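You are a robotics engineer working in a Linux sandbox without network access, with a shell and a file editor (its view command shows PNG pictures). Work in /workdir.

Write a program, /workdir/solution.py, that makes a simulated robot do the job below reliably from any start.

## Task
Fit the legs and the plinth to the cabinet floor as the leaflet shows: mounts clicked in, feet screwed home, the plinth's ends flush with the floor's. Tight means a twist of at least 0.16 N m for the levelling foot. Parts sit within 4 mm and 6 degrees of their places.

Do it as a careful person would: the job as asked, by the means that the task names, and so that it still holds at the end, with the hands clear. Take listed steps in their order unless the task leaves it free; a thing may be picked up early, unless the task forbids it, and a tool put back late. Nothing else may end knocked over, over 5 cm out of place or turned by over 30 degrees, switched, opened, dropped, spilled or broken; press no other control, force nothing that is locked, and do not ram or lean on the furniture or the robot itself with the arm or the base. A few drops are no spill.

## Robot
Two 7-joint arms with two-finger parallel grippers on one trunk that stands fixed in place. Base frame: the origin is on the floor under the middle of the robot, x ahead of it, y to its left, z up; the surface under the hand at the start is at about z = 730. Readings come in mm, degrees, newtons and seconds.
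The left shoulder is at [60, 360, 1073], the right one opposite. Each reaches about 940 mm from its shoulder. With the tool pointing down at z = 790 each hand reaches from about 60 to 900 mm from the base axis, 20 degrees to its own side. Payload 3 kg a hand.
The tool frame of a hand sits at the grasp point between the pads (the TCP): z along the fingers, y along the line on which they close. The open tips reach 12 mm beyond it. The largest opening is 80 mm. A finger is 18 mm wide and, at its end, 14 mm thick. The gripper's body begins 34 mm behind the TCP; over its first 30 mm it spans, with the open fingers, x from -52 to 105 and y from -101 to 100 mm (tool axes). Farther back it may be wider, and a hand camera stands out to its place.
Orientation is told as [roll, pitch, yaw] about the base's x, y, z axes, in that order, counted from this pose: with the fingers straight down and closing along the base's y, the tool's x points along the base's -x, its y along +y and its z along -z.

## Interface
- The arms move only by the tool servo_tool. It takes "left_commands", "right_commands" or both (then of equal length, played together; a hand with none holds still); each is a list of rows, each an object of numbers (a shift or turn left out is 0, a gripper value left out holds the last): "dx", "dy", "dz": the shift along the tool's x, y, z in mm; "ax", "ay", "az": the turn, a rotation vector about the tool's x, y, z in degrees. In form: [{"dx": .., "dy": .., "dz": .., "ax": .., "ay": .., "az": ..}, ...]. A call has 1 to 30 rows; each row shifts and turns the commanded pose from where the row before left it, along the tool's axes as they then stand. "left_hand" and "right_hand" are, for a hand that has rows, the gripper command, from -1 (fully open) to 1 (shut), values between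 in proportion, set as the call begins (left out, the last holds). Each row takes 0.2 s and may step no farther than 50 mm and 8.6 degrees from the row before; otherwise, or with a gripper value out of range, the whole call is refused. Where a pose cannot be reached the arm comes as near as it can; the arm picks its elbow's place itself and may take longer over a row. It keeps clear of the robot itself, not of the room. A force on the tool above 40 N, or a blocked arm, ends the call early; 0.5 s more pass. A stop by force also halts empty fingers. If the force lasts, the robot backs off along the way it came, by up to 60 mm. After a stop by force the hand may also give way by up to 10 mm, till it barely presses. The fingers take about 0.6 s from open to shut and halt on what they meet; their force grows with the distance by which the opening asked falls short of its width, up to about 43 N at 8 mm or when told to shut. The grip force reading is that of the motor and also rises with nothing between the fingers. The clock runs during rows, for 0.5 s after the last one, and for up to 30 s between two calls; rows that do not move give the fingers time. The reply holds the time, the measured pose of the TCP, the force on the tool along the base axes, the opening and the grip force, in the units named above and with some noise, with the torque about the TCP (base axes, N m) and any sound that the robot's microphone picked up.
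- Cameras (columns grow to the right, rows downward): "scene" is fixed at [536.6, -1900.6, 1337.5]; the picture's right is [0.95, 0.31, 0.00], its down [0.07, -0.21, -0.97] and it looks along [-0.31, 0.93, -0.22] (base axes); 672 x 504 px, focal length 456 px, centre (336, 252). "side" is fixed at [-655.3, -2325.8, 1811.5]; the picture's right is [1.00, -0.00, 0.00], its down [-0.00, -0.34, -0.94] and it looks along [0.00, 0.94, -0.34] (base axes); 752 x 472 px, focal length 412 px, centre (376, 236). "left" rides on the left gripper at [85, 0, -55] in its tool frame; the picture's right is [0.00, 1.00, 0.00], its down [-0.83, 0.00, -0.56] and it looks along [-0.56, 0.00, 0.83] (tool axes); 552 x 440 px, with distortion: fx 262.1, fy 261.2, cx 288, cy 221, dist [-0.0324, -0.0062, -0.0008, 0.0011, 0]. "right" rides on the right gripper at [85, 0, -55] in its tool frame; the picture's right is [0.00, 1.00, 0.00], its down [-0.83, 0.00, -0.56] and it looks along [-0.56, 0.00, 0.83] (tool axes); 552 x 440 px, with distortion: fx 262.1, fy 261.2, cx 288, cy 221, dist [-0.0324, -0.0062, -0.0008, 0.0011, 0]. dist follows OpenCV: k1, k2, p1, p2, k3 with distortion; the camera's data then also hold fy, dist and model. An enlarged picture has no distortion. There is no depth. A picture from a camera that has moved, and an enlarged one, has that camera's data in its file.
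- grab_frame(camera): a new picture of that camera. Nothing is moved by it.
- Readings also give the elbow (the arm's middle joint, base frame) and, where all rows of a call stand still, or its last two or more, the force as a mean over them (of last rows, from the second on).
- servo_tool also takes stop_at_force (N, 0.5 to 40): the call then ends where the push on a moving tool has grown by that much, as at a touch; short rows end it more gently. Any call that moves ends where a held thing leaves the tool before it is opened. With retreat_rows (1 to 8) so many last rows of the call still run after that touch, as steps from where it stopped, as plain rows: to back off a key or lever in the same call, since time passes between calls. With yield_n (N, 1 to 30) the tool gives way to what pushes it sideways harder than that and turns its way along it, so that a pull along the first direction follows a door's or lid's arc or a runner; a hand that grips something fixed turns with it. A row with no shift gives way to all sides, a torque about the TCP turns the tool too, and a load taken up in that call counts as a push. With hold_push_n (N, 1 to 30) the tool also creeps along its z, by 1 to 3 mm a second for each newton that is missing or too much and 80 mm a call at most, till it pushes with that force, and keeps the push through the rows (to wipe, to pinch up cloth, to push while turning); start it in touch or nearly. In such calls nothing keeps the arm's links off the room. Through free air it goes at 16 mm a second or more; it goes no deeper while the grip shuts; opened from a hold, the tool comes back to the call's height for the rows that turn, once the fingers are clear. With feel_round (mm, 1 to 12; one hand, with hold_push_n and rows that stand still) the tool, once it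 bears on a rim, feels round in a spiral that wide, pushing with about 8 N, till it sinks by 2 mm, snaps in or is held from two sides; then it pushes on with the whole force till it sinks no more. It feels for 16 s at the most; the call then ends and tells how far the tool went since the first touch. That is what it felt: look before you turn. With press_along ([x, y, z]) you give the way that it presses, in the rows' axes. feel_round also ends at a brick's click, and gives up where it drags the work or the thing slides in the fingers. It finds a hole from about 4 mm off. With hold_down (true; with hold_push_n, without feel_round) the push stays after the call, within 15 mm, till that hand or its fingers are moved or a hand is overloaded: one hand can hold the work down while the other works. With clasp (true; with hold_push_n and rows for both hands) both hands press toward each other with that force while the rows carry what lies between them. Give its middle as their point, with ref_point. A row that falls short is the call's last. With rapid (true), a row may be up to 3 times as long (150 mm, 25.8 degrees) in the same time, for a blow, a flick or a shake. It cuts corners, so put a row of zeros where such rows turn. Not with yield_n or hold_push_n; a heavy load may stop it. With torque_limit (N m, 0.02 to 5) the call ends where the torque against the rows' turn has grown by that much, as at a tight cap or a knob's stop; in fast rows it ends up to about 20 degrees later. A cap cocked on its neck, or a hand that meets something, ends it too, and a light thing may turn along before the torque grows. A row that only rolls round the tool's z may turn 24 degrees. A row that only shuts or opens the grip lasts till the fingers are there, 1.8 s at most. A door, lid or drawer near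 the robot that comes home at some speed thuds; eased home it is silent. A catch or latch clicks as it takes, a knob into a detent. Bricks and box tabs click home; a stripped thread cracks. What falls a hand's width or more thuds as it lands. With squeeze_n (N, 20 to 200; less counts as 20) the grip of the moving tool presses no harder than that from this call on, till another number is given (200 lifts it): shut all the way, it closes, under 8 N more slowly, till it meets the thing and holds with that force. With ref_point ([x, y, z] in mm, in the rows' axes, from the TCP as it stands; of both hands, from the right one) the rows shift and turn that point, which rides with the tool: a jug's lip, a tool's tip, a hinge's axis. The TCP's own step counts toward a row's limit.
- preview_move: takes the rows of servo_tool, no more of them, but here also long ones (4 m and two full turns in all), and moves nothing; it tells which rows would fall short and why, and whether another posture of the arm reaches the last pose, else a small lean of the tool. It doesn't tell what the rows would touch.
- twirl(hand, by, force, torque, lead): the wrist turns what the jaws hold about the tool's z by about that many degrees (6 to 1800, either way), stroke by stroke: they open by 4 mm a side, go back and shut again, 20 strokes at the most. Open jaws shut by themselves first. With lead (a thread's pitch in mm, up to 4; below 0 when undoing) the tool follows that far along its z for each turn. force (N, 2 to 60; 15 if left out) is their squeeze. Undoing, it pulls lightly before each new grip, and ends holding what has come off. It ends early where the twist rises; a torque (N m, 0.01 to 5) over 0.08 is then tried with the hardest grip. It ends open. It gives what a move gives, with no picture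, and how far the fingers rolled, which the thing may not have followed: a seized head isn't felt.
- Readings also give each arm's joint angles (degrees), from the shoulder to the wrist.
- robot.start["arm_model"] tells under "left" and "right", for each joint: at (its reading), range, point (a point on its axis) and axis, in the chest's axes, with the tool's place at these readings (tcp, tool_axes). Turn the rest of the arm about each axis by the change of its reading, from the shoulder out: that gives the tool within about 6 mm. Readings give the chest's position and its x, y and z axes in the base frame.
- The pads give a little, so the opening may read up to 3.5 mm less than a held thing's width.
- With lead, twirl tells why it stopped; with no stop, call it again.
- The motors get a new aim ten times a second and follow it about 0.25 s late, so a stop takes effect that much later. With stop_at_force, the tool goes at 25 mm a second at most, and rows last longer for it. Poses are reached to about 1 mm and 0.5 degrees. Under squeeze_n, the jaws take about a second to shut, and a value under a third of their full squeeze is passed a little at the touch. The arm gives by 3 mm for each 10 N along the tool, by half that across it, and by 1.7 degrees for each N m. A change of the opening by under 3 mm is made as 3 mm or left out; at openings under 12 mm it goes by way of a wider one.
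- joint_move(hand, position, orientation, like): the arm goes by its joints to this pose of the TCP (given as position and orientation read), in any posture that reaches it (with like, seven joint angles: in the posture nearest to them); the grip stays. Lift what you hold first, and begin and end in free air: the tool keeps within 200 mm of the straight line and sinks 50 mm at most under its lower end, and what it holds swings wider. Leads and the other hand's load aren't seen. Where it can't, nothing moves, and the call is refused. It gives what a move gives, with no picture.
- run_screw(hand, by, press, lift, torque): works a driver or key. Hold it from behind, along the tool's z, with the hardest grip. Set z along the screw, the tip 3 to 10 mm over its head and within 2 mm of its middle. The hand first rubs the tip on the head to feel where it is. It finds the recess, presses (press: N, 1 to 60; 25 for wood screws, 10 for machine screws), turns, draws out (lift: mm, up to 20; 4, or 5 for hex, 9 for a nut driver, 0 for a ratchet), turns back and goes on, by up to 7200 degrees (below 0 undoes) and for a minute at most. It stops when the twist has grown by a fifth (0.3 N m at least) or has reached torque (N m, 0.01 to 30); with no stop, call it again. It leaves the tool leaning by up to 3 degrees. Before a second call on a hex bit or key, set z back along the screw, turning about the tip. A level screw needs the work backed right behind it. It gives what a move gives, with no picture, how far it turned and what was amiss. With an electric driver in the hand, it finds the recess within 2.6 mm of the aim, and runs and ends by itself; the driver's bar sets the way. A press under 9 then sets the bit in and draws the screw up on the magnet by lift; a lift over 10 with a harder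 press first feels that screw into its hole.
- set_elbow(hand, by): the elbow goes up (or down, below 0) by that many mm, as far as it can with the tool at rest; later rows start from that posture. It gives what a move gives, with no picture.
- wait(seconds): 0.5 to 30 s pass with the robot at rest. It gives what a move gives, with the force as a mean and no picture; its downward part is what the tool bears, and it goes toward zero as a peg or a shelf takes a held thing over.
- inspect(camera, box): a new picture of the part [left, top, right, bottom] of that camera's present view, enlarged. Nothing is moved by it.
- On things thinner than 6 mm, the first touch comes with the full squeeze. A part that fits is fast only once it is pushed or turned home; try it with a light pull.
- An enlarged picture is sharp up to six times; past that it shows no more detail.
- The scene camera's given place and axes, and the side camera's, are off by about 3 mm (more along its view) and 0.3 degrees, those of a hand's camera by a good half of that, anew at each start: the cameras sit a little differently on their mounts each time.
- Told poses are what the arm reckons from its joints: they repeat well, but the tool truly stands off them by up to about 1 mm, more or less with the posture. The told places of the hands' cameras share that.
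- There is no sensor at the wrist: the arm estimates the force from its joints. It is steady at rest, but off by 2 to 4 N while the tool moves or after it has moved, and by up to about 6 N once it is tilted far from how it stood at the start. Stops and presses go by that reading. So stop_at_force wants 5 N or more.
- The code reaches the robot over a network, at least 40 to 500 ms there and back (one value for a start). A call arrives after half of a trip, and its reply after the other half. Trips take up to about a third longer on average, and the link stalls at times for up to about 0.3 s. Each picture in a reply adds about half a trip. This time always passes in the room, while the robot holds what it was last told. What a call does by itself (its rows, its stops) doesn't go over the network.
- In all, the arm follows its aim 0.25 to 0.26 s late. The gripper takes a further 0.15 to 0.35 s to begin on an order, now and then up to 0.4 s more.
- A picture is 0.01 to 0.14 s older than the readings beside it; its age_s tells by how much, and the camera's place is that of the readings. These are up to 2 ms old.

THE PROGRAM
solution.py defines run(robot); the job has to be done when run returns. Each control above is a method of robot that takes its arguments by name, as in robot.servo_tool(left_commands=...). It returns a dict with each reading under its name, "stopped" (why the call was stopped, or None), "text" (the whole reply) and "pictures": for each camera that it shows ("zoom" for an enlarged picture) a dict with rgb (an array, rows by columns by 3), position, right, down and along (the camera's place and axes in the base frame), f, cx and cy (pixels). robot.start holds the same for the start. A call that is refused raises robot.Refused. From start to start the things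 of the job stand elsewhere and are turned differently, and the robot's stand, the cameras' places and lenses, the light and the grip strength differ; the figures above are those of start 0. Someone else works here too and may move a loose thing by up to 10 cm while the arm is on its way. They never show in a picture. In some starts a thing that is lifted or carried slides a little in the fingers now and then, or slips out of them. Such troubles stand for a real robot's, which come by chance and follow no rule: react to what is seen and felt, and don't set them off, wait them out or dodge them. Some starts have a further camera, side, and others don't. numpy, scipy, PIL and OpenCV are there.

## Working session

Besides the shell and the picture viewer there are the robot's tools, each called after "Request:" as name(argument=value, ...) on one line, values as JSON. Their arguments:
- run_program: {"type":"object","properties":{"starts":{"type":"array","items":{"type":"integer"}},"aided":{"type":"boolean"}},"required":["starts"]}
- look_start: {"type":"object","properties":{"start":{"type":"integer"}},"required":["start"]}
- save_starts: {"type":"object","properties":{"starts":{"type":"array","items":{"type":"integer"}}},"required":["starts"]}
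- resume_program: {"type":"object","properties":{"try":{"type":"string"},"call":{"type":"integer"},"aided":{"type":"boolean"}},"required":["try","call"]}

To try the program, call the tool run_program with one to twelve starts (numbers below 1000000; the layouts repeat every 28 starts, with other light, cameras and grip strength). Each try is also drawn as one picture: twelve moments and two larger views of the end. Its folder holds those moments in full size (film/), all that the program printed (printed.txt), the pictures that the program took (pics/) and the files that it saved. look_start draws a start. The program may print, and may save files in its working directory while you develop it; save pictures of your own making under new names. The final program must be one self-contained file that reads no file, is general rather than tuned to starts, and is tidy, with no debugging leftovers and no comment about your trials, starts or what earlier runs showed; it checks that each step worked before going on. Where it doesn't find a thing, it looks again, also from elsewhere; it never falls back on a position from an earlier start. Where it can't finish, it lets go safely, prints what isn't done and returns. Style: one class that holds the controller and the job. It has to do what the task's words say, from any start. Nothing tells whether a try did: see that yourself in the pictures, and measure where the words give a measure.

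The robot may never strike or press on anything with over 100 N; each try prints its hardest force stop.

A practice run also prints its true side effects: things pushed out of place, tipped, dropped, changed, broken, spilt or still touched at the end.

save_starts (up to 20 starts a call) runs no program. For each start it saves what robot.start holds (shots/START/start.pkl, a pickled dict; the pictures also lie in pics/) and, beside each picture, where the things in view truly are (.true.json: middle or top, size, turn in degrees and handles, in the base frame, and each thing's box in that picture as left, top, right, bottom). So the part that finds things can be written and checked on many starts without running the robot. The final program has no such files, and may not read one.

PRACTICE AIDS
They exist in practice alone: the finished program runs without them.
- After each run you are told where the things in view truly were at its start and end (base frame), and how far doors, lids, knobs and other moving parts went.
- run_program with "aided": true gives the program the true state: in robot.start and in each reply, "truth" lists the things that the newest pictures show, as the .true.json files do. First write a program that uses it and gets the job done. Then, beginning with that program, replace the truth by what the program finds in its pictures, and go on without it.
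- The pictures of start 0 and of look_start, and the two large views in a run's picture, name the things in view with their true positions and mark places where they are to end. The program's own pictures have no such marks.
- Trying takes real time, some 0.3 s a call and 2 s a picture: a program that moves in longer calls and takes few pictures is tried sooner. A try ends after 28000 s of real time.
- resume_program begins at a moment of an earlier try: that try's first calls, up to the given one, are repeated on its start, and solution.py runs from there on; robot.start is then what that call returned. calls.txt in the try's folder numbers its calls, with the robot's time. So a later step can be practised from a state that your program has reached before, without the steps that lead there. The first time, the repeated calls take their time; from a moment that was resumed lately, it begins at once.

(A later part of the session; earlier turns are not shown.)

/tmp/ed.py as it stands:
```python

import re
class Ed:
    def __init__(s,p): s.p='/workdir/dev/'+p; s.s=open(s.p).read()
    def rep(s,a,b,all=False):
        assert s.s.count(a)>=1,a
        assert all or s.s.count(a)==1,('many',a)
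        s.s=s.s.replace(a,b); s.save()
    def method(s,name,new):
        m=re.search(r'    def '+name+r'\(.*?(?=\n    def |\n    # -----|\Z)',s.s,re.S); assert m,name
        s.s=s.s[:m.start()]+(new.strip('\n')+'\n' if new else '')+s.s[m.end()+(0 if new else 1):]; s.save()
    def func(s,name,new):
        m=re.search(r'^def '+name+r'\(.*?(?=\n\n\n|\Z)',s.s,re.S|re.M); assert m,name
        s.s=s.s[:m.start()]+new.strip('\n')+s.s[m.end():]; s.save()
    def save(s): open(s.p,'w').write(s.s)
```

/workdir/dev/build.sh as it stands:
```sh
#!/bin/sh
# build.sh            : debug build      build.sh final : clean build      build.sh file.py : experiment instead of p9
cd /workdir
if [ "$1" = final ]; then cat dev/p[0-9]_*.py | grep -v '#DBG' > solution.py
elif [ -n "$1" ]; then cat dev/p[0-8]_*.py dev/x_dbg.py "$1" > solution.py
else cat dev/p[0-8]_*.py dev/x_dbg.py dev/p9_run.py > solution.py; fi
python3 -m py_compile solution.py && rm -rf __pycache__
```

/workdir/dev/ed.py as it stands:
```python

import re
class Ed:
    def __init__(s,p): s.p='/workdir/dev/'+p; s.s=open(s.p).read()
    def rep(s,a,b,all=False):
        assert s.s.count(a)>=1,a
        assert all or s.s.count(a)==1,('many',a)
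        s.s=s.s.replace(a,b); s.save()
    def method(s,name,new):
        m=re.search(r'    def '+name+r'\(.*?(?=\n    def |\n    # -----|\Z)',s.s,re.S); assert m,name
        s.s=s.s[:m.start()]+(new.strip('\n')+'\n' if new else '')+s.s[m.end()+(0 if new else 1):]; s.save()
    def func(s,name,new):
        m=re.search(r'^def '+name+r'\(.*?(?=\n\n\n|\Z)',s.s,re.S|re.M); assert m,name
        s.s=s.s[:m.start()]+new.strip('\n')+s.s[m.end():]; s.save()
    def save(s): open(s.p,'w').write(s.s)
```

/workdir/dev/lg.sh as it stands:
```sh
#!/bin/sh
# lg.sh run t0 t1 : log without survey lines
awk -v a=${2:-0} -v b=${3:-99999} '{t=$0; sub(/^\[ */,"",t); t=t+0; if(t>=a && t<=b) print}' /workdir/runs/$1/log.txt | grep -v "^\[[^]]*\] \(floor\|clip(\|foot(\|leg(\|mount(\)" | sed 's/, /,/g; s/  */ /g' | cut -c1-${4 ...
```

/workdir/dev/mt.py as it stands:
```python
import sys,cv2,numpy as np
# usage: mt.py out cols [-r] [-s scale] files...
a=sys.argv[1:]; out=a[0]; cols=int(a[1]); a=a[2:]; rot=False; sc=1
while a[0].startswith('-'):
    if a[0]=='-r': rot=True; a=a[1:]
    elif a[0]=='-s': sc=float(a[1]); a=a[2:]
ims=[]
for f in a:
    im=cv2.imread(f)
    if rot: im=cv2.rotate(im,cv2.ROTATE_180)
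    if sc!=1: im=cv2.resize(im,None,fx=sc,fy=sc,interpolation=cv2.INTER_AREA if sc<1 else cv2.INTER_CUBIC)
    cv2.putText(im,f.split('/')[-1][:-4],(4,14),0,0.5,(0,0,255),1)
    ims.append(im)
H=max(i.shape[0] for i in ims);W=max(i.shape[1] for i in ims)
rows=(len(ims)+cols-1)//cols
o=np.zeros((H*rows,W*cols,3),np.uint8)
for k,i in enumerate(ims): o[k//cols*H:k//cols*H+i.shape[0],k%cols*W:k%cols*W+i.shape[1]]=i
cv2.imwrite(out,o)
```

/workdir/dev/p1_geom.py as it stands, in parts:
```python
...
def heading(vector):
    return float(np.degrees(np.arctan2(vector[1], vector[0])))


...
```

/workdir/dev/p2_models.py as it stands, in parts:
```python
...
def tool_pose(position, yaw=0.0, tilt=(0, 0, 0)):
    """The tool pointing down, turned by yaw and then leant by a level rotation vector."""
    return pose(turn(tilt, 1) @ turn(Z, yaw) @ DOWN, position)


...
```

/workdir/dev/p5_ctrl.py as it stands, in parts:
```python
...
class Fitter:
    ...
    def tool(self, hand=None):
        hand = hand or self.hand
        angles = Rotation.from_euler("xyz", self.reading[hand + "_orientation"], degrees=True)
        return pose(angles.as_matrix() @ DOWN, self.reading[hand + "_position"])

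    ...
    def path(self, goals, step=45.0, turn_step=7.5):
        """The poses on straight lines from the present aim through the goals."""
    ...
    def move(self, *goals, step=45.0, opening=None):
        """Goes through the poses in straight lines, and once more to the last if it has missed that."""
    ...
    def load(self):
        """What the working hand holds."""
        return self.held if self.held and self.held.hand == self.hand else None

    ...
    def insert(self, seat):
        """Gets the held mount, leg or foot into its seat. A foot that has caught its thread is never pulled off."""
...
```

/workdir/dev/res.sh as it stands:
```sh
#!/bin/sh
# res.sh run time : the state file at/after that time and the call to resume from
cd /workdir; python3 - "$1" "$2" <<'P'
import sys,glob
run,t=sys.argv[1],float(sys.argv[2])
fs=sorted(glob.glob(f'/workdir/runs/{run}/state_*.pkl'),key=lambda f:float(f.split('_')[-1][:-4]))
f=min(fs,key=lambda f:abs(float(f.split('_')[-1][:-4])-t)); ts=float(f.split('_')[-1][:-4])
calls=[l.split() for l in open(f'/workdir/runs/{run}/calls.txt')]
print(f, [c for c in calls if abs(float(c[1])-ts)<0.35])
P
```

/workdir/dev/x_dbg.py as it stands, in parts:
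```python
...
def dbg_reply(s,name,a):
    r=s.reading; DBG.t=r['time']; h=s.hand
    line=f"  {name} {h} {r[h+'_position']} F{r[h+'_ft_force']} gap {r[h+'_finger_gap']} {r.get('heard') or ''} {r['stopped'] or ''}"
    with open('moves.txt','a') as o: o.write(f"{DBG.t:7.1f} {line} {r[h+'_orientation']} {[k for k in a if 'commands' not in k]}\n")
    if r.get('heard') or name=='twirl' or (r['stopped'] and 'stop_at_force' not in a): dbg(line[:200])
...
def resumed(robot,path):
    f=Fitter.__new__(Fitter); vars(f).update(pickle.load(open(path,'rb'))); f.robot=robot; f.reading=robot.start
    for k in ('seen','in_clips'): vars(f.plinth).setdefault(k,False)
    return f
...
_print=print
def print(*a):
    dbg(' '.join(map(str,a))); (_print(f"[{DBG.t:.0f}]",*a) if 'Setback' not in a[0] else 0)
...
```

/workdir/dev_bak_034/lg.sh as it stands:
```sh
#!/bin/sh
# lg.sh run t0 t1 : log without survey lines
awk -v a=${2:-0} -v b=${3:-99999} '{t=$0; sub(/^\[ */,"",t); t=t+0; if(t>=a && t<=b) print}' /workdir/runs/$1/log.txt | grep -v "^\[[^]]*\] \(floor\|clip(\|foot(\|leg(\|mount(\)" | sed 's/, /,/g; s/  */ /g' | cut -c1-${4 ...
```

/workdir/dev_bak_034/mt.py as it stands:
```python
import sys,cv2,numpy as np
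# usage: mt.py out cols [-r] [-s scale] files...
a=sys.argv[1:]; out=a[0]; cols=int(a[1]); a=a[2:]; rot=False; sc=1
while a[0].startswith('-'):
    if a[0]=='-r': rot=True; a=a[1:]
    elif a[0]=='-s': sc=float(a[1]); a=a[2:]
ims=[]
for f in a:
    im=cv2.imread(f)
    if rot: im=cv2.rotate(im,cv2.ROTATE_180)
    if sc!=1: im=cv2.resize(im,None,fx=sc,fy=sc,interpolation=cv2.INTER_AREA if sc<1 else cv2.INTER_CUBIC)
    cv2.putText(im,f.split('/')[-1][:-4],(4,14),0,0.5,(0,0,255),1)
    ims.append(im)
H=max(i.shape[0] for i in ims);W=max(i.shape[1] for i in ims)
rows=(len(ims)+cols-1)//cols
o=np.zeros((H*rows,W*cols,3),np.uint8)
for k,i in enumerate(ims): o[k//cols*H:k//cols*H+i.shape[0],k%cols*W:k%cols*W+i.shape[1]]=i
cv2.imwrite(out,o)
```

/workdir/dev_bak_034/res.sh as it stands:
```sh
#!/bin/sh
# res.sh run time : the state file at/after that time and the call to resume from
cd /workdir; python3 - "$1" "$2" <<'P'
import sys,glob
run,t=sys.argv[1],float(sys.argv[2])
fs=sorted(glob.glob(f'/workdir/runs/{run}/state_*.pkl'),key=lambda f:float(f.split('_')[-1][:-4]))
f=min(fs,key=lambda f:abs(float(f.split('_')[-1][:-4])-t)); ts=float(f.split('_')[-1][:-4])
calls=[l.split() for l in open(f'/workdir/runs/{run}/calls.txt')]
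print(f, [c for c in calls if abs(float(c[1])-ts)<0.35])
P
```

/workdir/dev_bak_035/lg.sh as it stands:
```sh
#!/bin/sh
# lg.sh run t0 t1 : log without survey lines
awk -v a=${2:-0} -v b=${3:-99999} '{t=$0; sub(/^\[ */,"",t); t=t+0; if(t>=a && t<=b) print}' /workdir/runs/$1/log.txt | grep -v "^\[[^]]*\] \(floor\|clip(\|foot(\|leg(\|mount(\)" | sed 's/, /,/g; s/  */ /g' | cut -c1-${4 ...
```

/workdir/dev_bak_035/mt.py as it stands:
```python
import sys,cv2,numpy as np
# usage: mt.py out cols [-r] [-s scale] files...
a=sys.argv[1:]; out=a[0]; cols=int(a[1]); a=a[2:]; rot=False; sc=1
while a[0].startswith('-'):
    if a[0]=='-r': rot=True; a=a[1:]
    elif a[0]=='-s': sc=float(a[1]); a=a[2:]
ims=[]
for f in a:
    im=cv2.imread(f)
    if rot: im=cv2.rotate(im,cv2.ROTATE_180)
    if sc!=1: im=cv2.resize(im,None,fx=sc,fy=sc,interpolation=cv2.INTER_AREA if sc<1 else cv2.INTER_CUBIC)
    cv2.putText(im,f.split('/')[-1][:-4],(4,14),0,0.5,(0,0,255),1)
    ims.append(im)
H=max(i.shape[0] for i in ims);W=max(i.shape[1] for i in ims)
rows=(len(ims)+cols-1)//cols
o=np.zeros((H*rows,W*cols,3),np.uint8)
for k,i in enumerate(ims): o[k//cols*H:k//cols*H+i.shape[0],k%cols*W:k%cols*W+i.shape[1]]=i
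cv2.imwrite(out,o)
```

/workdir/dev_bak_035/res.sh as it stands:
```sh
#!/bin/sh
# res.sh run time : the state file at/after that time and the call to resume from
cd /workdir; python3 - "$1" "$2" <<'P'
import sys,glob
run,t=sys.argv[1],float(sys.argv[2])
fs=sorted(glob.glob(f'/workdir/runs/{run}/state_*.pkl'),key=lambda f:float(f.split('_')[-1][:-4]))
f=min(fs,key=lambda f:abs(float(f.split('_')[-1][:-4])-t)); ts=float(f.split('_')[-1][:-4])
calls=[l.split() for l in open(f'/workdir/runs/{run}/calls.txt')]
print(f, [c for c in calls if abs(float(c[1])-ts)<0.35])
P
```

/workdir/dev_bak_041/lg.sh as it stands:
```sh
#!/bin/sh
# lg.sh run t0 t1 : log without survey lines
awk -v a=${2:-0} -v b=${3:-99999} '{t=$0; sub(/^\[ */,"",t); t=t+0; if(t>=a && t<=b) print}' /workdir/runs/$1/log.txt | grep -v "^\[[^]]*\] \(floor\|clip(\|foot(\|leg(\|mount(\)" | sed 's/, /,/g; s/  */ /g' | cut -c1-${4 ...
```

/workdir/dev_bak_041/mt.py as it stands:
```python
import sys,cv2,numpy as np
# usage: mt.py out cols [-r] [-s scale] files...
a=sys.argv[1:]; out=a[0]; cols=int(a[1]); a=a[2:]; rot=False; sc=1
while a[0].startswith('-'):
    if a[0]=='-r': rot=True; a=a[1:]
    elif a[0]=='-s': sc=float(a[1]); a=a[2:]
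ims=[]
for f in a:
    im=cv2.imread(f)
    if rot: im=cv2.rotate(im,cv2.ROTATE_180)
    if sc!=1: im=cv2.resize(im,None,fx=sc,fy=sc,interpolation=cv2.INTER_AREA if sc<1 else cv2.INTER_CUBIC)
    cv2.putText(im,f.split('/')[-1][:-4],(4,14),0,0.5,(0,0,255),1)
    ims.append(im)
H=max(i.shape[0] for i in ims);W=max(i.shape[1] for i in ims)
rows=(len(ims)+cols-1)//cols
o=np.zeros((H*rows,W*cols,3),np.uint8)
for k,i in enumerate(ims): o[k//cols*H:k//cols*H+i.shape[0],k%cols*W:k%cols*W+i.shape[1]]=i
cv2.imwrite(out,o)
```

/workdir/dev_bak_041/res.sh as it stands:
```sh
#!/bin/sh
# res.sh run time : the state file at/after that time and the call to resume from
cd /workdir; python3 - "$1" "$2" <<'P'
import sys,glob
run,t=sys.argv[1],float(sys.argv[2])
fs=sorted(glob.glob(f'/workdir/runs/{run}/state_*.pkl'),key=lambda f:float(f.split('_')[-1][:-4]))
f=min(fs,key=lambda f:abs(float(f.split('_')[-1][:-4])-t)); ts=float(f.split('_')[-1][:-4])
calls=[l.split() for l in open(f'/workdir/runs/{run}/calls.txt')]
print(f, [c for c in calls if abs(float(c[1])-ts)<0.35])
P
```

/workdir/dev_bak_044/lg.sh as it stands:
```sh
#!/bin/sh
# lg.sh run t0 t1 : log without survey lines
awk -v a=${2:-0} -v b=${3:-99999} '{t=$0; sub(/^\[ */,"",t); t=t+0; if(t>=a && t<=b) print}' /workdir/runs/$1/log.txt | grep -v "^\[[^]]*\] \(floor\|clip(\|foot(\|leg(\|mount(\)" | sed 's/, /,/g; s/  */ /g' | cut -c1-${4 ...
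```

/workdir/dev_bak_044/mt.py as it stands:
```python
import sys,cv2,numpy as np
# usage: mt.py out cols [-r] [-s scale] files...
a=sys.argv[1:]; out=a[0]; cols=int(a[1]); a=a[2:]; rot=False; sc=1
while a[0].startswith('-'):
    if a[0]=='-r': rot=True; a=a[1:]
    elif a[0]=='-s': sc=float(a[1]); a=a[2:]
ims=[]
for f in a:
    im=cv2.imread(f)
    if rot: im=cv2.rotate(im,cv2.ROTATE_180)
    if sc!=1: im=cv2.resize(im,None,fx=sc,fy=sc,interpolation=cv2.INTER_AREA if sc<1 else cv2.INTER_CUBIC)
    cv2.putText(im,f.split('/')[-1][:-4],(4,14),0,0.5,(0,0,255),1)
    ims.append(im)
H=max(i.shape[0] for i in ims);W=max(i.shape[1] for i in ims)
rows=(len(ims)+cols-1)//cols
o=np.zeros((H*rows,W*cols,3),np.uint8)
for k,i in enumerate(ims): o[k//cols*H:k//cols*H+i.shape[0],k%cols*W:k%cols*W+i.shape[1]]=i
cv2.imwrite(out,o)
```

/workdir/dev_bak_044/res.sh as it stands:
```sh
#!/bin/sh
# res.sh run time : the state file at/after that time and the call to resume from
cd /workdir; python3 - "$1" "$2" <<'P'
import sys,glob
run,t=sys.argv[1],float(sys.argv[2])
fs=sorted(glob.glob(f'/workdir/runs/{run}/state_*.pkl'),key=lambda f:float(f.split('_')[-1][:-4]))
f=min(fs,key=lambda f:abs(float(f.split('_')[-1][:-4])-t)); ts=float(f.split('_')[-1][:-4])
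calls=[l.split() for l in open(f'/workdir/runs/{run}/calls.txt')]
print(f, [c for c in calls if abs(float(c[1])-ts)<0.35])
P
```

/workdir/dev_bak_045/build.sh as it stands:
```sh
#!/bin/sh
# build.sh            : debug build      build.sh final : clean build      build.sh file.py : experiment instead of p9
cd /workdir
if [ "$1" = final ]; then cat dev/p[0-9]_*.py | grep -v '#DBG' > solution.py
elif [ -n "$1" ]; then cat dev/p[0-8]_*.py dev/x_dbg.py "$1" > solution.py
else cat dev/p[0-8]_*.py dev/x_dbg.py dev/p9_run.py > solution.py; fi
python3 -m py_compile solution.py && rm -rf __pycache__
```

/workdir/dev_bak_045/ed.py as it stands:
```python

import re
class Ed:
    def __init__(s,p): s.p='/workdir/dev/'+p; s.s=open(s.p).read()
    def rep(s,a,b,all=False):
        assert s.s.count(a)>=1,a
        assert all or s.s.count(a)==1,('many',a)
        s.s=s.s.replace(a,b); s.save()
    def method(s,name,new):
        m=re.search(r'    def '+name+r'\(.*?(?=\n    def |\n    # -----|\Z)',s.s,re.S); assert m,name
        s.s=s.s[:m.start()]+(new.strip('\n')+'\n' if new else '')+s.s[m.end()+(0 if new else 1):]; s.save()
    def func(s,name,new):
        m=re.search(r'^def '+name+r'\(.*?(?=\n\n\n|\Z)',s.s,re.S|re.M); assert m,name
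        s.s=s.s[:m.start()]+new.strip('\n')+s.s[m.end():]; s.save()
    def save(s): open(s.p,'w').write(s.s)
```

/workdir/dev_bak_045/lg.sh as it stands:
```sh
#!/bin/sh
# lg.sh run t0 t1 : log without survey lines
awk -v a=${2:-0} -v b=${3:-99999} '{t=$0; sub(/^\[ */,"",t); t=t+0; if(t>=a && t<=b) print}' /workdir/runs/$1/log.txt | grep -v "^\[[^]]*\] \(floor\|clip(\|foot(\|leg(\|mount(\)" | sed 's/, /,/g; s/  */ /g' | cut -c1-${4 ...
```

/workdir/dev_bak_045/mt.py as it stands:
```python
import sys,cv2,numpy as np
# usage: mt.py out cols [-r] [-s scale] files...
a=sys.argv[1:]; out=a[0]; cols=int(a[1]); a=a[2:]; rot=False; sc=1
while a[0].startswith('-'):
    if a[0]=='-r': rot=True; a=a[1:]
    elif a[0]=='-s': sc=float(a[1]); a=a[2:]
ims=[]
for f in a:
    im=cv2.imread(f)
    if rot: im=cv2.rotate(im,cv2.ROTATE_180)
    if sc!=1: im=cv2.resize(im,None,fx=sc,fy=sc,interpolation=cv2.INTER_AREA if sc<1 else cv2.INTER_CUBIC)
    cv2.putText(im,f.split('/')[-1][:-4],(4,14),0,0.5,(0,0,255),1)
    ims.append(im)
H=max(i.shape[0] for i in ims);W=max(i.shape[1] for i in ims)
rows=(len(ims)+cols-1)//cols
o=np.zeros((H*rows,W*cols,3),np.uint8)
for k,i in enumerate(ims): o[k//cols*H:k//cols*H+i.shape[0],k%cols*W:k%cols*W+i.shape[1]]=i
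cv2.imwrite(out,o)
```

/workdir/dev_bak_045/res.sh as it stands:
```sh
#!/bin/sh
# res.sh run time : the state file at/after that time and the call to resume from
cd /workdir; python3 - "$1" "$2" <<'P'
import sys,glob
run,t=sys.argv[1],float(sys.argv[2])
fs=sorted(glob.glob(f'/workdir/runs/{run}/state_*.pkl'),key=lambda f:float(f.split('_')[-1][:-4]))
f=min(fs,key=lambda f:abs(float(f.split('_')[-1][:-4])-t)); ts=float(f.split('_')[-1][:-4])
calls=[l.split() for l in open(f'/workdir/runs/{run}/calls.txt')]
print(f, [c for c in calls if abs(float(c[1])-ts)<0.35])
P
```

```bash
cd /workdir/runs/045_start47 && python3 ../../dev/mt.py /tmp/a.png 4 f067.jpg f068.jpg f069.jpg f070.jpg; cd /workdir; for s in 29 37 41 43 46 47 49 50 52 53 55; do echo "== $s: leg $(grep 'enter leg' runs/045_start$s/log.txt | sed 's/.*, \([-0-9.]*\)\] (rim.*/\1/' | tr '\n' ' ') | fitted leg $(grep 'fitted leg' runs/045_start$s/log.txt | head -6| sed 's/.*d\[[^,]*,[^,]*, \([-0-9.]*\)\].*/\1/' | tr '\n' ' ') | foot $(grep 'fitted foot' runs/045_start$s/log.txt | sed 's/.*d\[[^,]*,[^,]*, \([-0-9.]*\)\].*/\1/' | tr '\n' ' ')| clip $(grep 'fitted clip' runs/045_start$s/log.txt | sed 's/.*d\[[^,]*,[^,]*, \([-0-9.]*\)\].*/\1/' | tr '\n' ' ')| mount $(grep 'fitted mount' runs/045_start$s/log.txt | sed 's/.*d\[[^,]*,[^,]*, \([-0-9.]*\)\].*/\1/' | tr '\n' ' ')"; done
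```

```text
== 29: leg 21.54 0.6 1.33 1.56 1.34  | fitted leg 0.1 1.1 0.5 0.8  | foot -0.3 -0.5 0.2 0.9 | clip 0.5 0.3 | mount -1.3 -0.9 -0.6 -0.6 
== 37: leg 2.81 1.45 1.63 2.28  | fitted leg 2.2 1.8 0.7 1.7  | foot 0.1 0.4 0.5 0.5 | clip 0.4 0.8 | mount -0.7 -0.7 -1.0 -1.0 
== 41: leg 2.81 1.36 1.35 22.26 0.19  | fitted leg 2.2 1.8 1.2 0.5  | foot -1.1 -0.6 1.2 0.9 | clip 0.5 0.9 | mount -1.7 -0.0 -0.9 -0.9 
== 43: leg -0.18 22.69 0.61 0.37 1.19  | fitted leg 0.7 -0.8 0.8 0.6  | foot -0.1 -0.4 0.7 0.3 1.6 | clip 0.6 0.7 | mount -0.7 -0.9 -0.7 -1.7 
== 46: leg 0.52 2.01 0.56 0.1  | fitted leg 0.7 1.1 0.9 1.1  | foot 0.2 0.5 0.4 0.8 | clip 0.1 0.2 | mount -0.5 -0.9 -0.8 -0.2 
== 47: leg 3.87  | fitted leg 2.7 2.8 2.8 3.1 3.0 3.1  | foot | clip 0.1 0.2 | mount -1.6 -0.8 -0.7 -0.4 
== 49: leg 2.0 1.02 1.21 0.63  | fitted leg 1.6 0.9 0.8 1.1  | foot 0.6 0.4 1.0 1.0 | clip 0.7 0.6 | mount -0.5 -0.6 -0.9 -1.0 
== 50: leg 2.68 0.41 1.88 0.37  | fitted leg 2.2 0.5 1.0 0.4  | foot 0.2 -0.3 0.1 1.3 | clip 0.8 0.3 | mount -1.1 -1.1 -0.6 -0.6 
== 52: leg 2.13 0.93 1.24 0.4  | fitted leg 1.4 1.0 0.7 0.7  | foot -0.1 0.3 0.6 -0.4 -0.3 0.6 0.3 1.0 0.4 1.7 1.9 | clip 0.7 0.6 | mount -0.9 -0.4 -0.5 -0.7 
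== 53: leg 1.29 17.91 0.68 1.16 1.52  | fitted leg 0.7 0.3 0.8 0.8  | foot 0.4 1.5 1.2 1.1 3.4 2.8 2.8 2.0 | clip 0.6 0.5 | mount -0.5 -1.3 -1.4 -1.0 
== 55: leg 22.99 0.93 0.27 2.0 0.91  | fitted leg -0.2 0.8 1.1 0.8  | foot -0.8 0.7 1.6 1.2 | clip 0.6 0.6 | mount -1.8 -0.8 -1.3 -1.3 
```

View /tmp/a.png

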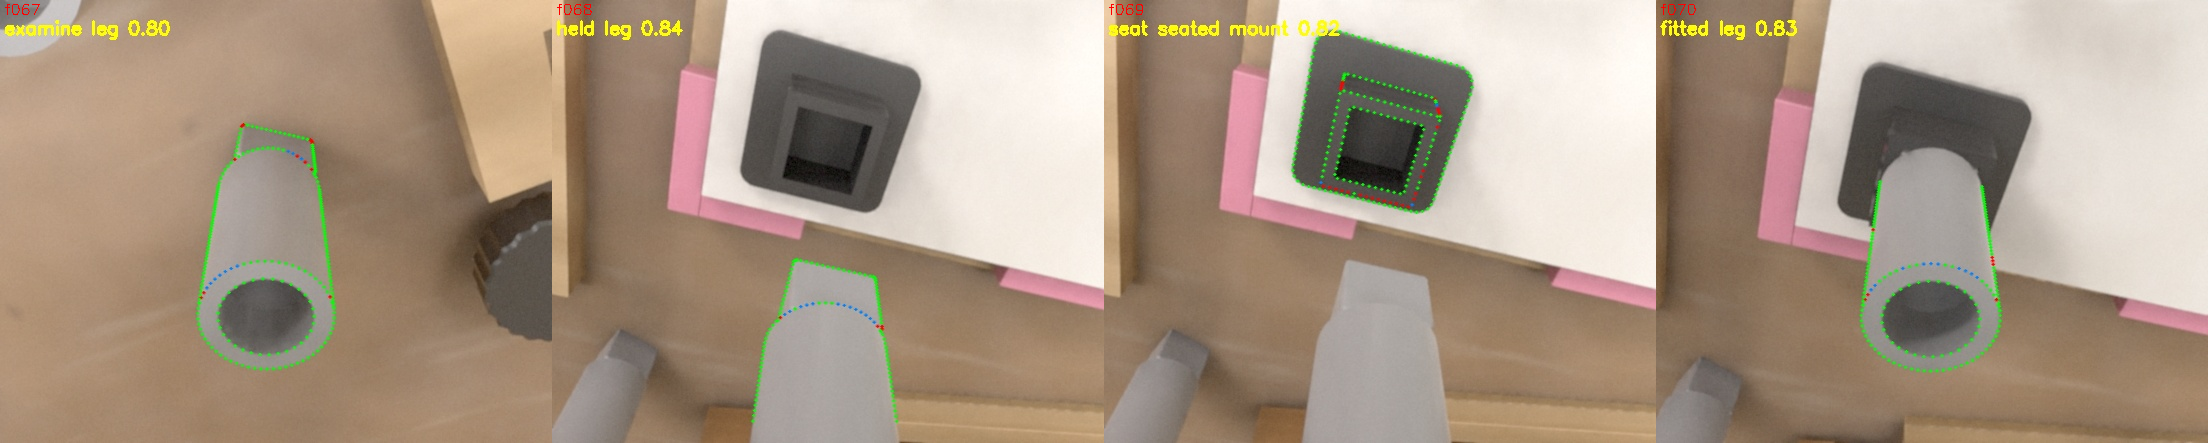

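```bash
cd /workdir && for s in 29 37 41 43 46 49 50 52 53 55; do echo "== $s"; dev/lg.sh 045_start$s 0 9999 150 | grep "Setback\|thud\|pop\|crack\|shove\|second side\|NO FRONT\|route \|pegs 0.[0-4][0-9] 0.[0-4]" | head -14; done
```

```text
== 29
== 37
== 41
== 43
[ 179s] Setback: the hand met something: stopped in row 3 (left hand): the held thing left the tool; the commanded pose is now the measured one.
[ 740s] Setback: the foot isn't between the fingers.
[ 1410s] route [413.7,-119.5,1043.4] yaw -158.0 lean 179.2 right hand would fall short: row 5,6 (row 5: the arm would meet the other arm; short by 8.0
[ 1410s] route [413.7,-119.5,1043.4] yaw -158.0 lean 179.2 right hand would fall short: row 6,7 (row 6: the arm would meet the other arm; short by 42.
[ 1410s] route [413.7,-119.5,1043.4] yaw -158.0 lean 179.2 right hand would fall short: row 5,6 (row 5: the arm would meet the other arm; short by 7.0
[ 1410s] route [413.7,-119.5,1043.4] yaw -158.0 lean 179.2 right hand would fall short: row 6,7 (row 6: the arm would meet the other arm; short by 39.
== 46
[ 1172s] route [429.1,-135.8,1019.0] yaw -158.0 lean 169.2 right hand would fall short: row 4,5 (row 4: the arm would meet the other arm; short by 9.0
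[ 1172s] route [429.1,-135.8,1019.0] yaw -158.0 lean 169.2 right hand would fall short: row 5,6,7 (row 5: the arm would meet the other arm; short by 3
[ 1172s] route [429.1,-135.8,1019.0] yaw -158.0 lean 169.2 right hand would fall short: row 4,5 (row 4: the arm would meet the other arm; short by 23.
[ 1172s] route [429.1,-135.8,1019.0] yaw -158.0 lean 169.2 right hand would fall short: row 5,6,7 (row 5: the arm would meet the other arm; short by 3
[ 1176s] route [498.8,-107.6,1048.4] yaw -158.0 lean 170.8 right hand would fall short: row 2,3 (row 2: the arm would meet the other arm; short by 105
[ 1176s] route [498.8,-107.6,1048.4] yaw -158.0 lean 170.8 right hand would fall short: row 2,3,4,5 (row 2: the arm would meet the other arm; short by
[ 1176s] route [498.8,-107.6,1048.4] yaw -158.0 lean 170.8 right hand would fall short: row 2,3 (row 2: the arm would meet the other arm; short by 103
[ 1176s] route [498.8,-107.6,1048.4] yaw -158.0 lean 170.8 right hand would fall short: row 2,3,4,5 (row 2: the arm would meet the other arm; short by
[ 1190s] route [470.7,-138.4,1012.5] yaw -148.0 lean 179.2 right hand would fall short: row 2,3 (row 2: the arm would meet the other arm; short by 68.
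[ 1190s] route [470.7,-138.4,1012.5] yaw -148.0 lean 179.2 right hand would fall short: row 2,3,4,5 (row 2: the arm would meet the other arm; short by
[ 1190s] route [470.7,-138.4,1012.5] yaw -148.0 lean 179.2 right hand would fall short: row 2,3 (row 2: the arm would meet the other arm; short by 64.
[ 1190s] route [470.7,-138.4,1012.5] yaw -148.0 lean 179.2 right hand would fall short: row 2,3,4,5 (row 2: the arm would meet the other arm; short by
== 49
[ 138s] Setback: the hand met something: stopped in row 5 (left hand): the held thing left the tool; the commanded pose is now the measured one.
[ 338s] Setback: the fingers met something on the way to a mount.
[ 536s] route [516.2,-109.5,830.7] yaw -0.1 lean 180.0 left hand would fall short: row 12,13 (row 12: joint 1 at its end (1 is at the shoulder); short
[ 536s] route [516.2,-109.5,830.7] yaw -0.1 lean 180.0 left hand would fall short: row 12,13 (row 12: joint 1 at its end (1 is at the shoulder); short
[ 536s] route [516.2,-109.5,830.7] yaw -0.1 lean 180.0 left hand would fall short: row 12,13 (row 12: joint 1 at its end (1 is at the shoulder); short
[ 536s] route [516.2,-109.5,830.7] yaw -0.1 lean 180.0 left hand would fall short: row 12,13 (row 12: joint 1 at its end (1 is at the shoulder); short
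[ 536s] route [516.2,-109.5,830.7] yaw -0.1 lean 180.0 left hand would fall short: row 12,13 (row 12: joint 1 at its end (1 is at the shoulder); short
[ 536s] route [516.2,-109.5,830.7] yaw -0.1 lean 180.0 left hand would fall short: row 12,13 (row 12: joint 1 at its end (1 is at the shoulder); short
[ 536s] route [516.2,-109.5,830.7] yaw -0.1 lean 180.0 left hand would fall short: row 12,13 (row 12: joint 1 at its end (1 is at the shoulder); short
[ 536s] route [516.2,-109.5,830.7] yaw -0.1 lean 180.0 left hand would fall short: row 13,14 (row 13: joint 1 at its end (1 is at the shoulder); short
[ 536s] route [516.2,-109.5,830.7] yaw -0.1 lean 180.0 left hand would fall short: row 14,15,16 (row 14: joint 1 at its end (1 is at the shoulder); sh
[ 536s] route [516.2,-109.5,830.7] yaw -0.1 lean 180.0 left hand would fall short: row 13,14,15 (row 13: joint 1 at its end (1 is at the shoulder); sh
[ 536s] route [516.2,-109.5,830.7] yaw -0.1 lean 180.0 left hand would fall short: row 14,15,16,17 (row 14: joint 1 at its end (1 is at the shoulder);
[ 536s] Setback: no free way for the hand.
== 50
[ 205s] Setback: the hand met something: stopped in row 5 (left hand): the held thing left the tool; the commanded pose is now the measured one.
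[ 562s] servo_tool left [432.3,25.2,931.5] F[-0.5,-0.1,0.5] gap 0.0 thud stopped in row 18 (left hand): the held thing left the tool; the commanded po
[ 562s] Setback: the hand met something: stopped in row 18 (left hand): the held thing left the tool; the commanded pose is now the measured one.
[ 770s] Setback: the hand met something: stopped in row 5 (right hand): the held thing left the tool; the commanded pose is now the measured one.
== 52
[ 240s] Setback: the hand has no room to put the mount in place.
[ 1269s] twirl right [545.6,161.2,849.3] F[2.0,1.5,-0.5] gap 46.2 pop it has come off its thread and is still held
== 53
[ 173s] Setback: the mount isn't between the fingers.
== 55
[ 620s] route [692.9,90.7,877.3] yaw -89.9 lean 180.0 right hand would fall short: row 3,4,5 (row 3: joint 1 at its end (1 is at the shoulder); short 
[ 620s] route [692.9,90.7,877.3] yaw -89.9 lean 180.0 right hand would fall short: row 3,4,5 (row 3: joint 1 at its end (1 is at the shoulder); short 
[ 620s] route [692.9,90.7,877.3] yaw -89.9 lean 180.0 right hand would fall short: row 3,4,5 (row 3: joint 1 at its end (1 is at the shoulder); short 
[ 620s] route [692.9,90.7,877.3] yaw -89.9 lean 180.0 right hand would fall short: row 3,4,5 (row 3: joint 1 at its end (1 is at the shoulder); short 
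[ 620s] route [692.9,90.7,877.3] yaw -89.9 lean 180.0 right hand would fall short: row 6,7,8 (row 6: joint 1 at its end (1 is at the shoulder); short 
[ 620s] route [692.9,90.7,877.3] yaw -89.9 lean 180.0 right hand would fall short: row 4,5,6,7 (row 4: joint 1 at its end (1 is at the shoulder); shor
[ 620s] route [692.9,90.7,877.3] yaw -89.9 lean 180.0 right hand would fall short: row 7,8,9,10 (row 7: joint 1 at its end (1 is at the shoulder); sho
[ 620s] Setback: no free way for the hand.
[ 994s] route [719.0,66.9,887.4] yaw -164.9 lean 180.0 right hand would fall short: row 5,6 (row 5: joint 1 at its end (1 is at the shoulder); short b
[ 994s] route [719.0,66.9,887.4] yaw -164.9 lean 180.0 right hand would fall short: row 5,6 (row 5: joint 1 at its end (1 is at the shoulder); short b
[ 994s] route [719.0,66.9,887.4] yaw -164.9 lean 180.0 right hand would fall short: row 6,7 (row 6: joint 1 at its end (1 is at the shoulder); short b
[ 1003s] Setback: the arm fell short.
[ 1351s] route [625.4,65.7,888.0] yaw -164.9 lean 180.0 right hand would fall short: row 5,6 (row 5: joint 1 at its end (1 is at the shoulder); short 
[ 1351s] route [625.4,65.7,888.0] yaw -164.9 lean 180.0 right hand would fall short: row 5,6 (row 5: joint 1 at its end (1 is at the shoulder); short 
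```

```bash
cd /workdir && dev/lg.sh 045_start52 850 1420 130 | grep -v "carry\|hover\|held\|centre\|examine\|seat " | head -75
```

```text
[ 878s] enter foot [0.51,-0.16,8.8] (rim 13) [-0.2 -0.6 1.1]
[ 882s] pressed [ 0.21 -0.16 8.8 ] [-0.1 0.3 4.3] 
[ 950s] twirl left [641.4,161.6,851.7] F[0.7,0.1,-0.1] gap 71.1 
[ 989s] twirl left [640.4,161.7,849.0] F[0.6,-1.2,0.1] gap 70.2 the twist at the wrist rose to the torque asked for
[ 989s] screwed [1.12 0.78 4.2 ]
[ 994s] f101 fitted foot 0.74 d[2.6,1.1,0.3] r[0.9,0.8,0.2]
[ 994s] pick foot [407.0,-106.0,745.0] lean 0 left yaw -95 tilt 0 z 752.1 cost 0.5 real 1125
[ 1024s] enter foot [0.2,-0.35,8.45] (rim 13) [ 0.5 -1.8 0.2]
[ 1028s] pressed [0.01 0.12 8.45] [ 0.2 -3.2 5.6] 
[ 1092s] twirl left [545.1,-62.1,850.2] F[0.5,-1.7,0.0] gap 70.2 
[ 1132s] twirl left [545.7,-61.7,848.1] F[0.1,-1.1,-0.3] gap 70.2 the twist at the wrist rose to the torque asked for
[ 1132s] screwed [ 0.55 -0.18 3.16]
[ 1137s] f107 fitted foot 0.75 d[0.5,0.4,0.6] r[-0.9,0.4,0.1]
[ 1137s] pick foot [408.0,-184.0,745.0] lean 0 right yaw -1 tilt 0 z 752.1 cost 1.0 real 1263
[ 1169s] enter foot [-0.23,0.35,9.22] (rim 13) [1.5 1.1 0.1]
[ 1172s] pressed [-0.2 0.17 9.12] [-0.2 0.5 5.9] 
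[ 1232s] twirl right [545.4,161.9,849.9] F[1.5,1.5,-1.4] gap 70.2 
[ 1269s] screwed [-1.24 -0.38 4.61]
[ 1277s] f113 fitted foot 0.71 d[-0.2,-0.0,-0.4] r[0.8,-0.3,0.1]
[ 1292s] pressed [ 1.29 1.35 -1.34] [-0.4 -2.3 33.8] 
[ 1299s] f114 fitted foot 0.66 d[-0.4,0.1,-0.3] r[0.8,0.0,0.1]
[ 1309s] f115 fitted foot 0.74 d[0.2,0.2,0.6] r[-0.4,-0.4,0.0]
[ 1324s] pressed [ 0.81 -0.57 0.5 ] [-7.3 2.9 35.1] 
[ 1332s] f116 fitted foot 0.75 d[0.4,-0.3,0.3] r[-0.4,-0.5,0.0]
[ 1337s] f117 fitted foot 0.79 d[1.3,0.1,1.0] r[1.2,-0.3,0.0]
[ 1352s] pressed [ 0.46 -0.41 1.02] [-2.4 4.3 36.9] 
[ 1358s] f118 fitted foot 0.74 d[1.7,-0.6,0.4] r[0.2,-0.2,-0.0]
[ 1368s] f119 fitted foot 0.68 d[-0.3,-0.7,1.7] r[-0.1,-0.8,0.0]
[ 1380s] servo_tool right [547.3,161.9,846.6] F[-1.7,-1.3,29.6] gap 46.8 snap 
[ 1380s] pressed [-0.18 0.9 0.21] [-1.7 -1.3 29.6] snap
[ 1410s] twirl right [548.7,161.7,846.7] F[2.6,1.5,-0.8] gap 70.8 the twist at the wrist rose to the torque asked for
[ 1410s] screwed [1.17 0.65 0.31]
[ 1415s] f122 fitted foot 0.76 d[1.1,2.4,1.9] r[0.2,-0.1,0.1]
[ 1415s] pick plinth [736.0,32.0,779.0] lean 0 left yaw -98 tilt 0 z 805.9 cost 0.3 real 1510
```

```bash
cd /workdir && grep "route " runs/045_start55/log.txt | sed -n '1p;7p;8p;11p' | cut -c1-420; grep "route " runs/045_start49/log.txt | sed -n '1p;11p' | cut -c1-420; dev/lg.sh 045_start55 585 720 130 | grep -v "route"|head -20;  dev/lg.sh 045_start55 965 1100 130 | grep -v "route"|head -20; dev/lg.sh 045_start55 1330 1420 130 | head -20; python3 - <<'E'
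import pickle
s=pickle.load(open('/workdir/shots/0/start.pkl','rb'))
for h in('left','right'):
    m=s['arm_model'][h]; print(h,{k:m[k] for k in m if k in('at','range')})
E
```

```text
[  620s]   route [692.9, 90.7, 877.3] yaw -89.9 lean 180.0 right hand would fall short: row 3, 4, 5 (row 3: joint 1 at its end (1 is at the shoulder); short by 19.0 mm and 5.0 degrees; another posture of the arm reaches the last pose)
[  620s]   route [692.9, 90.7, 877.3] yaw -89.9 lean 180.0 right hand would fall short: row 7, 8, 9, 10 (row 7: joint 1 at its end (1 is at the shoulder); short by 68.0 mm and 0.0 degrees; another posture of the arm reaches the last pose)
[  994s]   route [719.0, 66.9, 887.4] yaw -164.9 lean 180.0 right hand would fall short: row 5, 6 (row 5: joint 1 at its end (1 is at the shoulder); short by 77.0 mm and 6.0 degrees; another posture of the arm reaches the last pose)
[ 1351s]   route [625.4, 65.7, 888.0] yaw -164.9 lean 180.0 right hand would fall short: row 5, 6 (row 5: joint 1 at its end (1 is at the shoulder); short by 18.0 mm and 2.0 degrees; another posture of the arm reaches the last pose)
[  536s]   route [516.2, -109.5, 830.7] yaw -0.1 lean 180.0 left hand would fall short: row 12, 13 (row 12: joint 1 at its end (1 is at the shoulder); short by 18.0 mm and 11.0 degrees; another posture of the arm reaches the last pose)
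[  536s]   route [516.2, -109.5, 830.7] yaw -0.1 lean 180.0 left hand would fall short: row 14, 15, 16, 17 (row 14: joint 1 at its end (1 is at the shoulder); short by 4.0 mm and 2.0 degrees; another posture of the arm reaches the last pose)
[ 587s] hover 1 miss [-0.03 0.14 0.08] [-0. -0.24 0.03]
[ 593s] enter leg [0.08,-0.04,0.93] (rim 21) [-0.2 0. 1. ]
[ 597s] pressed [-0.2 -0.04 0.72] [0.5 0.1 6.2] 
[ 606s] f136 fitted leg 0.88 d[0.0,0.1,-0.2] r[-0.1,-0.1,-0.2]
[ 606s] pick leg [433.0,28.0,769.0] lean 0 right yaw 30 tilt 0 z 796.0 cost 0.0 real 721
[ 611s] f137 examine leg 0.80 d[0.0,0.7,3.7] r[-0.1,-0.2,0.3]
[ 620s] Setback: no free way for the hand.
[ 623s] carry leg z 866 830 over 3
[ 668s] strays [('leg',1430,[430.0,30.0,766.0],0),('leg',-542,[567.0,89.0,766.0],157)]
[ 688s] f138 study leg 0.81 d[-1.4,2.3,2.9] r[-0.1,0.8,8.2]
[ 688s] f139 study leg 0.81 d[-1.4,2.3,2.9] r[-0.1,0.8,8.2]
[ 688s] pick leg [429.0,32.0,769.0] lean 0 left yaw -59 tilt 0 z 796.2 cost 0.0 real 794
[ 700s] f140 examine leg 0.79 d[1.5,-2.5,-4.0] r[-0.6,-0.0,-1.5]
[ 709s] carry leg z 890 890 over 264
[ 712s] f141 held leg 0.91 d[-0.9,-3.1,-5.0] r[-0.7,-0.4,0.8]
[ 712s] f142 seat seated mount 0.85 d[-3.0,-2.3,-1.4] r[-0.1,0.3,0.3]
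[ 713s] f143 held leg 0.91 d[0.2,0.4,0.1] r[0.0,-0.1,0.2]
[ 713s] f144 seat seated mount 0.85 d[-3.0,-1.7,-1.4] r[-0.1,0.2,0.3]
[ 974s] twirl right [691.0,-163.0,849.2] F[-0.4,1.4,-0.2] gap 70.0 the twist at the wrist rose to the torque asked for
[ 974s] screwed [ 0.03 -0.53 3.38]
[ 979s] f159 fitted foot 0.67 d[-0.4,-0.6,-0.8] r[0.9,-0.5,-0.2]
[ 979s] pick foot [573.0,-482.0,746.0] lean 0 right yaw -28 tilt 0 z 752.4 cost 0.5 real 1086
[ 985s] f160 examine foot 0.65 d[-0.5,0.7,2.9] r[-0.2,-0.2,-0.7]
[ 994s] carry foot z 950 950 over 568
[ 1003s] Setback: the arm fell short.
[ 1006s] carry foot z 981 830 over 156
[ 1055s] pick foot [428.0,67.0,744.0] lean 0 left yaw -92 tilt 0 z 751.0 cost 0.5 real 1136
[ 1065s] f161 examine foot 0.74 d[-1.7,0.6,-0.8] r[0.1,0.1,6.5]
[ 1074s] carry foot z 870 887 over 267
[ 1077s] f162 held foot 0.82 d[-1.0,-3.5,-4.4] r[0.8,-0.2,0.0]
[ 1077s] f163 seat leg 0.80 d[-0.7,0.1,0.2] r[-0.1,0.1,0.1]
[ 1081s] hover 0 miss [0.03 0.27 0.3 ] [-0.09 -0.07 0.04]
[ 1084s] enter foot [0.21,-0.33,9.69] (rim 13) [0.4 1.2 1. ]
[ 1085s] f164 held foot 0.80 d[0.0,-0.4,0.4] r[0.0,-0.3,0.0]
[ 1089s] pressed [ 0.27 -0.51 10.1 ] [-1.2 0. 6.7] 
[ 1095s] f165 centre foot 0.71 d[-1.6,1.1,0.3] r[0.0,-0.0,-0.0]
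[ 1100s] f166 centre foot 0.67 d[2.6,2.6,0.2] r[0.0,0.0,-0.0]
[ 1332s] twirl right [596.0,-162.5,848.2] F[0.6,1.3,-1.4] gap 70.0 the twist at the wrist rose to the torque asked for
[ 1332s] screwed [-0.08 -0.65 4.86]
[ 1337s] f176 fitted foot 0.72 d[-1.1,-1.2,1.6] r[0.1,-0.2,-0.0]
[ 1337s] pick foot [425.0,-371.0,746.0] lean 0 right yaw -27 tilt 0 z 752.6 cost 1.2 real 1391
[ 1342s] f177 examine foot 0.61 d[-1.0,1.5,1.9] r[-0.1,-0.2,-1.9]
[ 1351s] route [625.4,65.7,888.0] yaw -164.9 lean 180.0 right hand would fall short: row 5,6 (row 5: joint 1 at its end (1 is at t
[ 1351s] route [625.4,65.7,888.0] yaw -164.9 lean 180.0 right hand would fall short: row 5,6 (row 5: joint 1 at its end (1 is at t
[ 1351s] route [625.4,65.7,888.0] yaw -164.9 lean 180.0 right hand would fall short: row 5,6 (row 5: joint 1 at its end (1 is at t
[ 1351s] route [625.4,65.7,888.0] yaw -164.9 lean 180.0 right hand would fall short: row 5,6 (row 5: joint 1 at its end (1 is at t
[ 1351s] route [625.4,65.7,888.0] yaw -164.9 lean 180.0 right hand would fall short: row 5,6 (row 5: joint 1 at its end (1 is at t
[ 1351s] route [625.4,65.7,888.0] yaw -164.9 lean 180.0 right hand would fall short: row 5,6 (row 5: joint 1 at its end (1 is at t
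[ 1351s] route [625.4,65.7,888.0] yaw -164.9 lean 180.0 right hand would fall short: row 5,6 (row 5: joint 1 at its end (1 is at t
[ 1351s] carry foot z 930 930 over 479
[ 1358s] f178 held foot 0.75 d[-0.4,-1.5,2.8] r[-0.3,0.4,0.0]
[ 1358s] f179 seat leg 0.83 d[-1.6,1.5,6.2] r[-0.2,0.2,0.0]
[ 1364s] hover 1 miss [0.2 0.06 0.2 ] [-0.05 -0.08 -0.06]
[ 1367s] enter foot [0.59,0.05,8.9] (rim 13) [-0.4 0.4 1.2]
[ 1371s] pressed [-0.49 0.05 8.9 ] [0.8 1.3 5.8] 
[ 1375s] f180 centre foot 0.70 d[-0.4,0.9,0.7] r[-0.0,0.0,0.0]
[ 1381s] f181 centre foot 0.71 d[0.9,4.1,0.9] r[-0.0,-0.0,0.0]
left {'at': [3.6, 1.25, 4.01, 115.89, -0.12, 62.86, 7.65], 'range': [[-164.0, 164.0], [-99.0, 99.0], [-164.0, 164.0], [6.0, 174.0], [-164.0, 164.0], [-33.0, 179.0], [-209.0, 119.0]]}
right {'at': [5.47, 6.34, 2.12, 117.24, -0.17, 56.48, 7.79], 'range': [[-164.0, 164.0], [-99.0, 99.0], [-164.0, 164.0], [6.0, 174.0], [-164.0, 164.0], [-33.0, 179.0], [-209.0, 119.0]]}
```

```bash
cd /workdir && ls runs/045_start55 | grep -v "^f[0-9]\|^state\|^stray"; sed -n 300,303p runs/045_start55/calls.txt | cut -c1-300; dev/res.sh 045_start55 979; dev/res.sh 045_start55 606; dev/res.sh 045_start49 520; awk '$1>975 && $1<1010' runs/045_start55/moves.txt | cut -c1-150; python3 - <<'E'
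import pickle,numpy as np
s=pickle.load(open('/workdir/shots/0/start.pkl','rb'))
m=s['arm_model']['right']
for k in m: print(k,m[k])
E
```

```text
calls.txt
film
film.png
log.txt
moves.txt
pics
printed.txt
solution.py
300 450.0 s inspect
301 452.6 s servo_tool
302 455.6 s servo_tool
303 457.2 s servo_tool
/workdir/runs/045_start55/state_0979.1.pkl [['576', '979.1', 's', 'servo_tool'], ['577', '979.1', 's', 'inspect']]
/workdir/runs/045_start55/state_0606.3.pkl [['396', '606.3', 's', 'servo_tool'], ['397', '606.4', 's', 'inspect']]
/workdir/runs/045_start49/state_0519.9.pkl [['290', '519.9', 's', 'servo_tool']]
  976.6   servo_tool right [691.0, -163.0, 849.2] F[-0.5, 1.4, -0.2] gap 56.1   [-0.5, 0.4, 26.2] ['right_hand']
  978.3   servo_tool right [691.4, -163.2, 914.1] F[0.5, 0.6, -0.2] gap 56.1   [-0.5, 0.4, 26.2] []
  979.1   servo_tool right [689.5, -165.0, 915.0] F[-0.5, 0.7, -1.3] gap 56.1   [0.0, 0.3, 26.2] ['right_hand']
  982.6   servo_tool right [572.2, -482.7, 949.2] F[0.4, 2.1, -1.0] gap 80.1   [0.3, 0.2, -27.7] ['right_hand']
  985.1   servo_tool right [573.6, -481.5, 816.7] F[0.6, 0.7, -1.2] gap 80.1   [0.1, 0.2, -27.5] ['right_hand']
  986.8   servo_tool right [575.3, -482.7, 815.6] F[1.9, -0.7, -0.3] gap 60.1   [0.1, 0.2, -28.3] ['right_hand']
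  988.1   servo_tool right [575.1, -482.6, 779.9] F[0.0, 1.4, 0.0] gap 60.1   [0.1, 0.2, -28.3] []
  989.9   servo_tool right [575.2, -482.5, 750.7] F[-1.0, 1.3, 0.6] gap 60.1   [0.1, 0.2, -28.3] ['stop_at_force']
  992.0   servo_tool right [575.2, -482.5, 750.8] F[-1.0, 1.1, 0.5] gap 46.9   [0.1, 0.2, -28.3] ['right_hand']
  993.6   servo_tool right [574.6, -482.6, 791.0] F[1.3, 0.5, -1.1] gap 46.9   [0.1, 0.2, -28.3] []
 1000.7   servo_tool right [498.2, 66.6, 950.3] F[-0.3, 0.1, -0.6] gap 46.9   [0.1, -0.1, 14.8] []
 1002.2   servo_tool right [585.7, 65.0, 950.0] F[1.3, 0.8, -0.7] gap 46.9   [-0.1, -0.1, 14.8] []
 1002.9   servo_tool right [586.4, 64.7, 950.6] F[0.6, 0.4, -0.8] gap 46.9   [0.2, 0.0, 14.9] []
 1003.7   servo_tool right [586.4, 64.7, 950.6] F[0.4, 0.6, -0.8] gap 46.9   [0.1, 0.0, 14.9] []
 1005.0   servo_tool right [587.6, 63.4, 972.9] F[-0.7, 0.7, -0.8] gap 46.9   [0.2, 0.0, 14.9] []
 1006.0   servo_tool right [587.6, 63.5, 981.0] F[1.9, 0.9, -0.9] gap 46.9   [0.2, 0.0, 14.4] []
 1008.5   servo_tool right [430.9, 65.3, 829.7] F[0.8, 0.9, -0.1] gap 46.9   [0.1, -0.1, 14.3] []
at [5.47, 6.34, 2.12, 117.24, -0.17, 56.48, 7.79]
range [[-164.0, 164.0], [-99.0, 99.0], [-164.0, 164.0], [6.0, 174.0], [-164.0, 164.0], [-33.0, 179.0], [-209.0, 119.0]]
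point [[60.0, -360.0, 0.0], [60.0, -360.0, 0.0], [94.7, -356.7, 314.1], [176.0, -345.8, 305.0], [538.3, -297.0, 161.4], [538.3, -297.0, 161.4], [625.4, -285.0, 54.3]]
axis [[0.0, 0.0, 1.0], [-0.0954, 0.9954, 0.0], [0.1099, 0.0105, 0.9939], [-0.132, 0.9912, 0.0041], [0.8256, 0.1122, -0.553], [-0.1336, 0.991, 0.0016], [-0.0011, 0.0015, -1.0]]
slides [False, False, False, False, False, False, False]
tcp [625.3, -284.9, -45.7]
tool_axes [[-1.0, 0.0019, 0.0011], [0.0019, 1.0, 0.0015], [-0.0011, 0.0015, -1.0]]
```

```bash
cd /workdir && python3 - <<'E'
import sys; sys.path.insert(0,'/workdir/dev')
from ed import Ed
Ed('x_dbg.py').rep("{r[h+'_orientation']} {[k for k in a if 'commands' not in k]}","{r[h+'_orientation']} J{[round(x) for x in r[h+'_joint angles']]} {[k for k in a if 'commands' not in k]}")
E
cat > dev/e_j.py <<'E'

def run(robot):
    f = resumed(robot, '/workdir/runs/045_start55/state_0979.1.pkl')
    f.hand = 'right'
    def J(tag): _print(tag, np.round(f.tool()[:3, 3]), [round(x) for x in f.reading['right_joint angles']], np.round(f.reading['right_elbow']), [round(x) for x in f.reading['left_joint angles']])
    J('start')
    f.move(tool_pose([690, -165, 950], 26)); J('up')
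    f.move(tool_pose([574, -482, 950], -28)); J('foot')
    for k in range(1, 7):
        try:
            f.move(tool_pose([574 + (719 - 574) * k / 6, -482 + (67 + 482) * k / 6, 950], -28 + 43 * k / 6))
        except RuntimeError as e: _print(e)
        J(k)
    t = f.tool()
    for by in (100,):
        r = robot.set_elbow(hand='right', by=by); f.reading = r; J('elbow'); _print(r['text'][:200])
    like = [heading(t[:3, 3] - f.shoulder['right']), 10, 0, 115, 0, 60, 0]
    r = robot.joint_move(hand='right', position=f.reading['right_position'], orientation=f.reading['right_orientation'], like=like)
    f.reading = r; J('joint'); _print(r['text'][:300])
E
dev/build.sh dev/e_j.py
```

```text
(no output)
```

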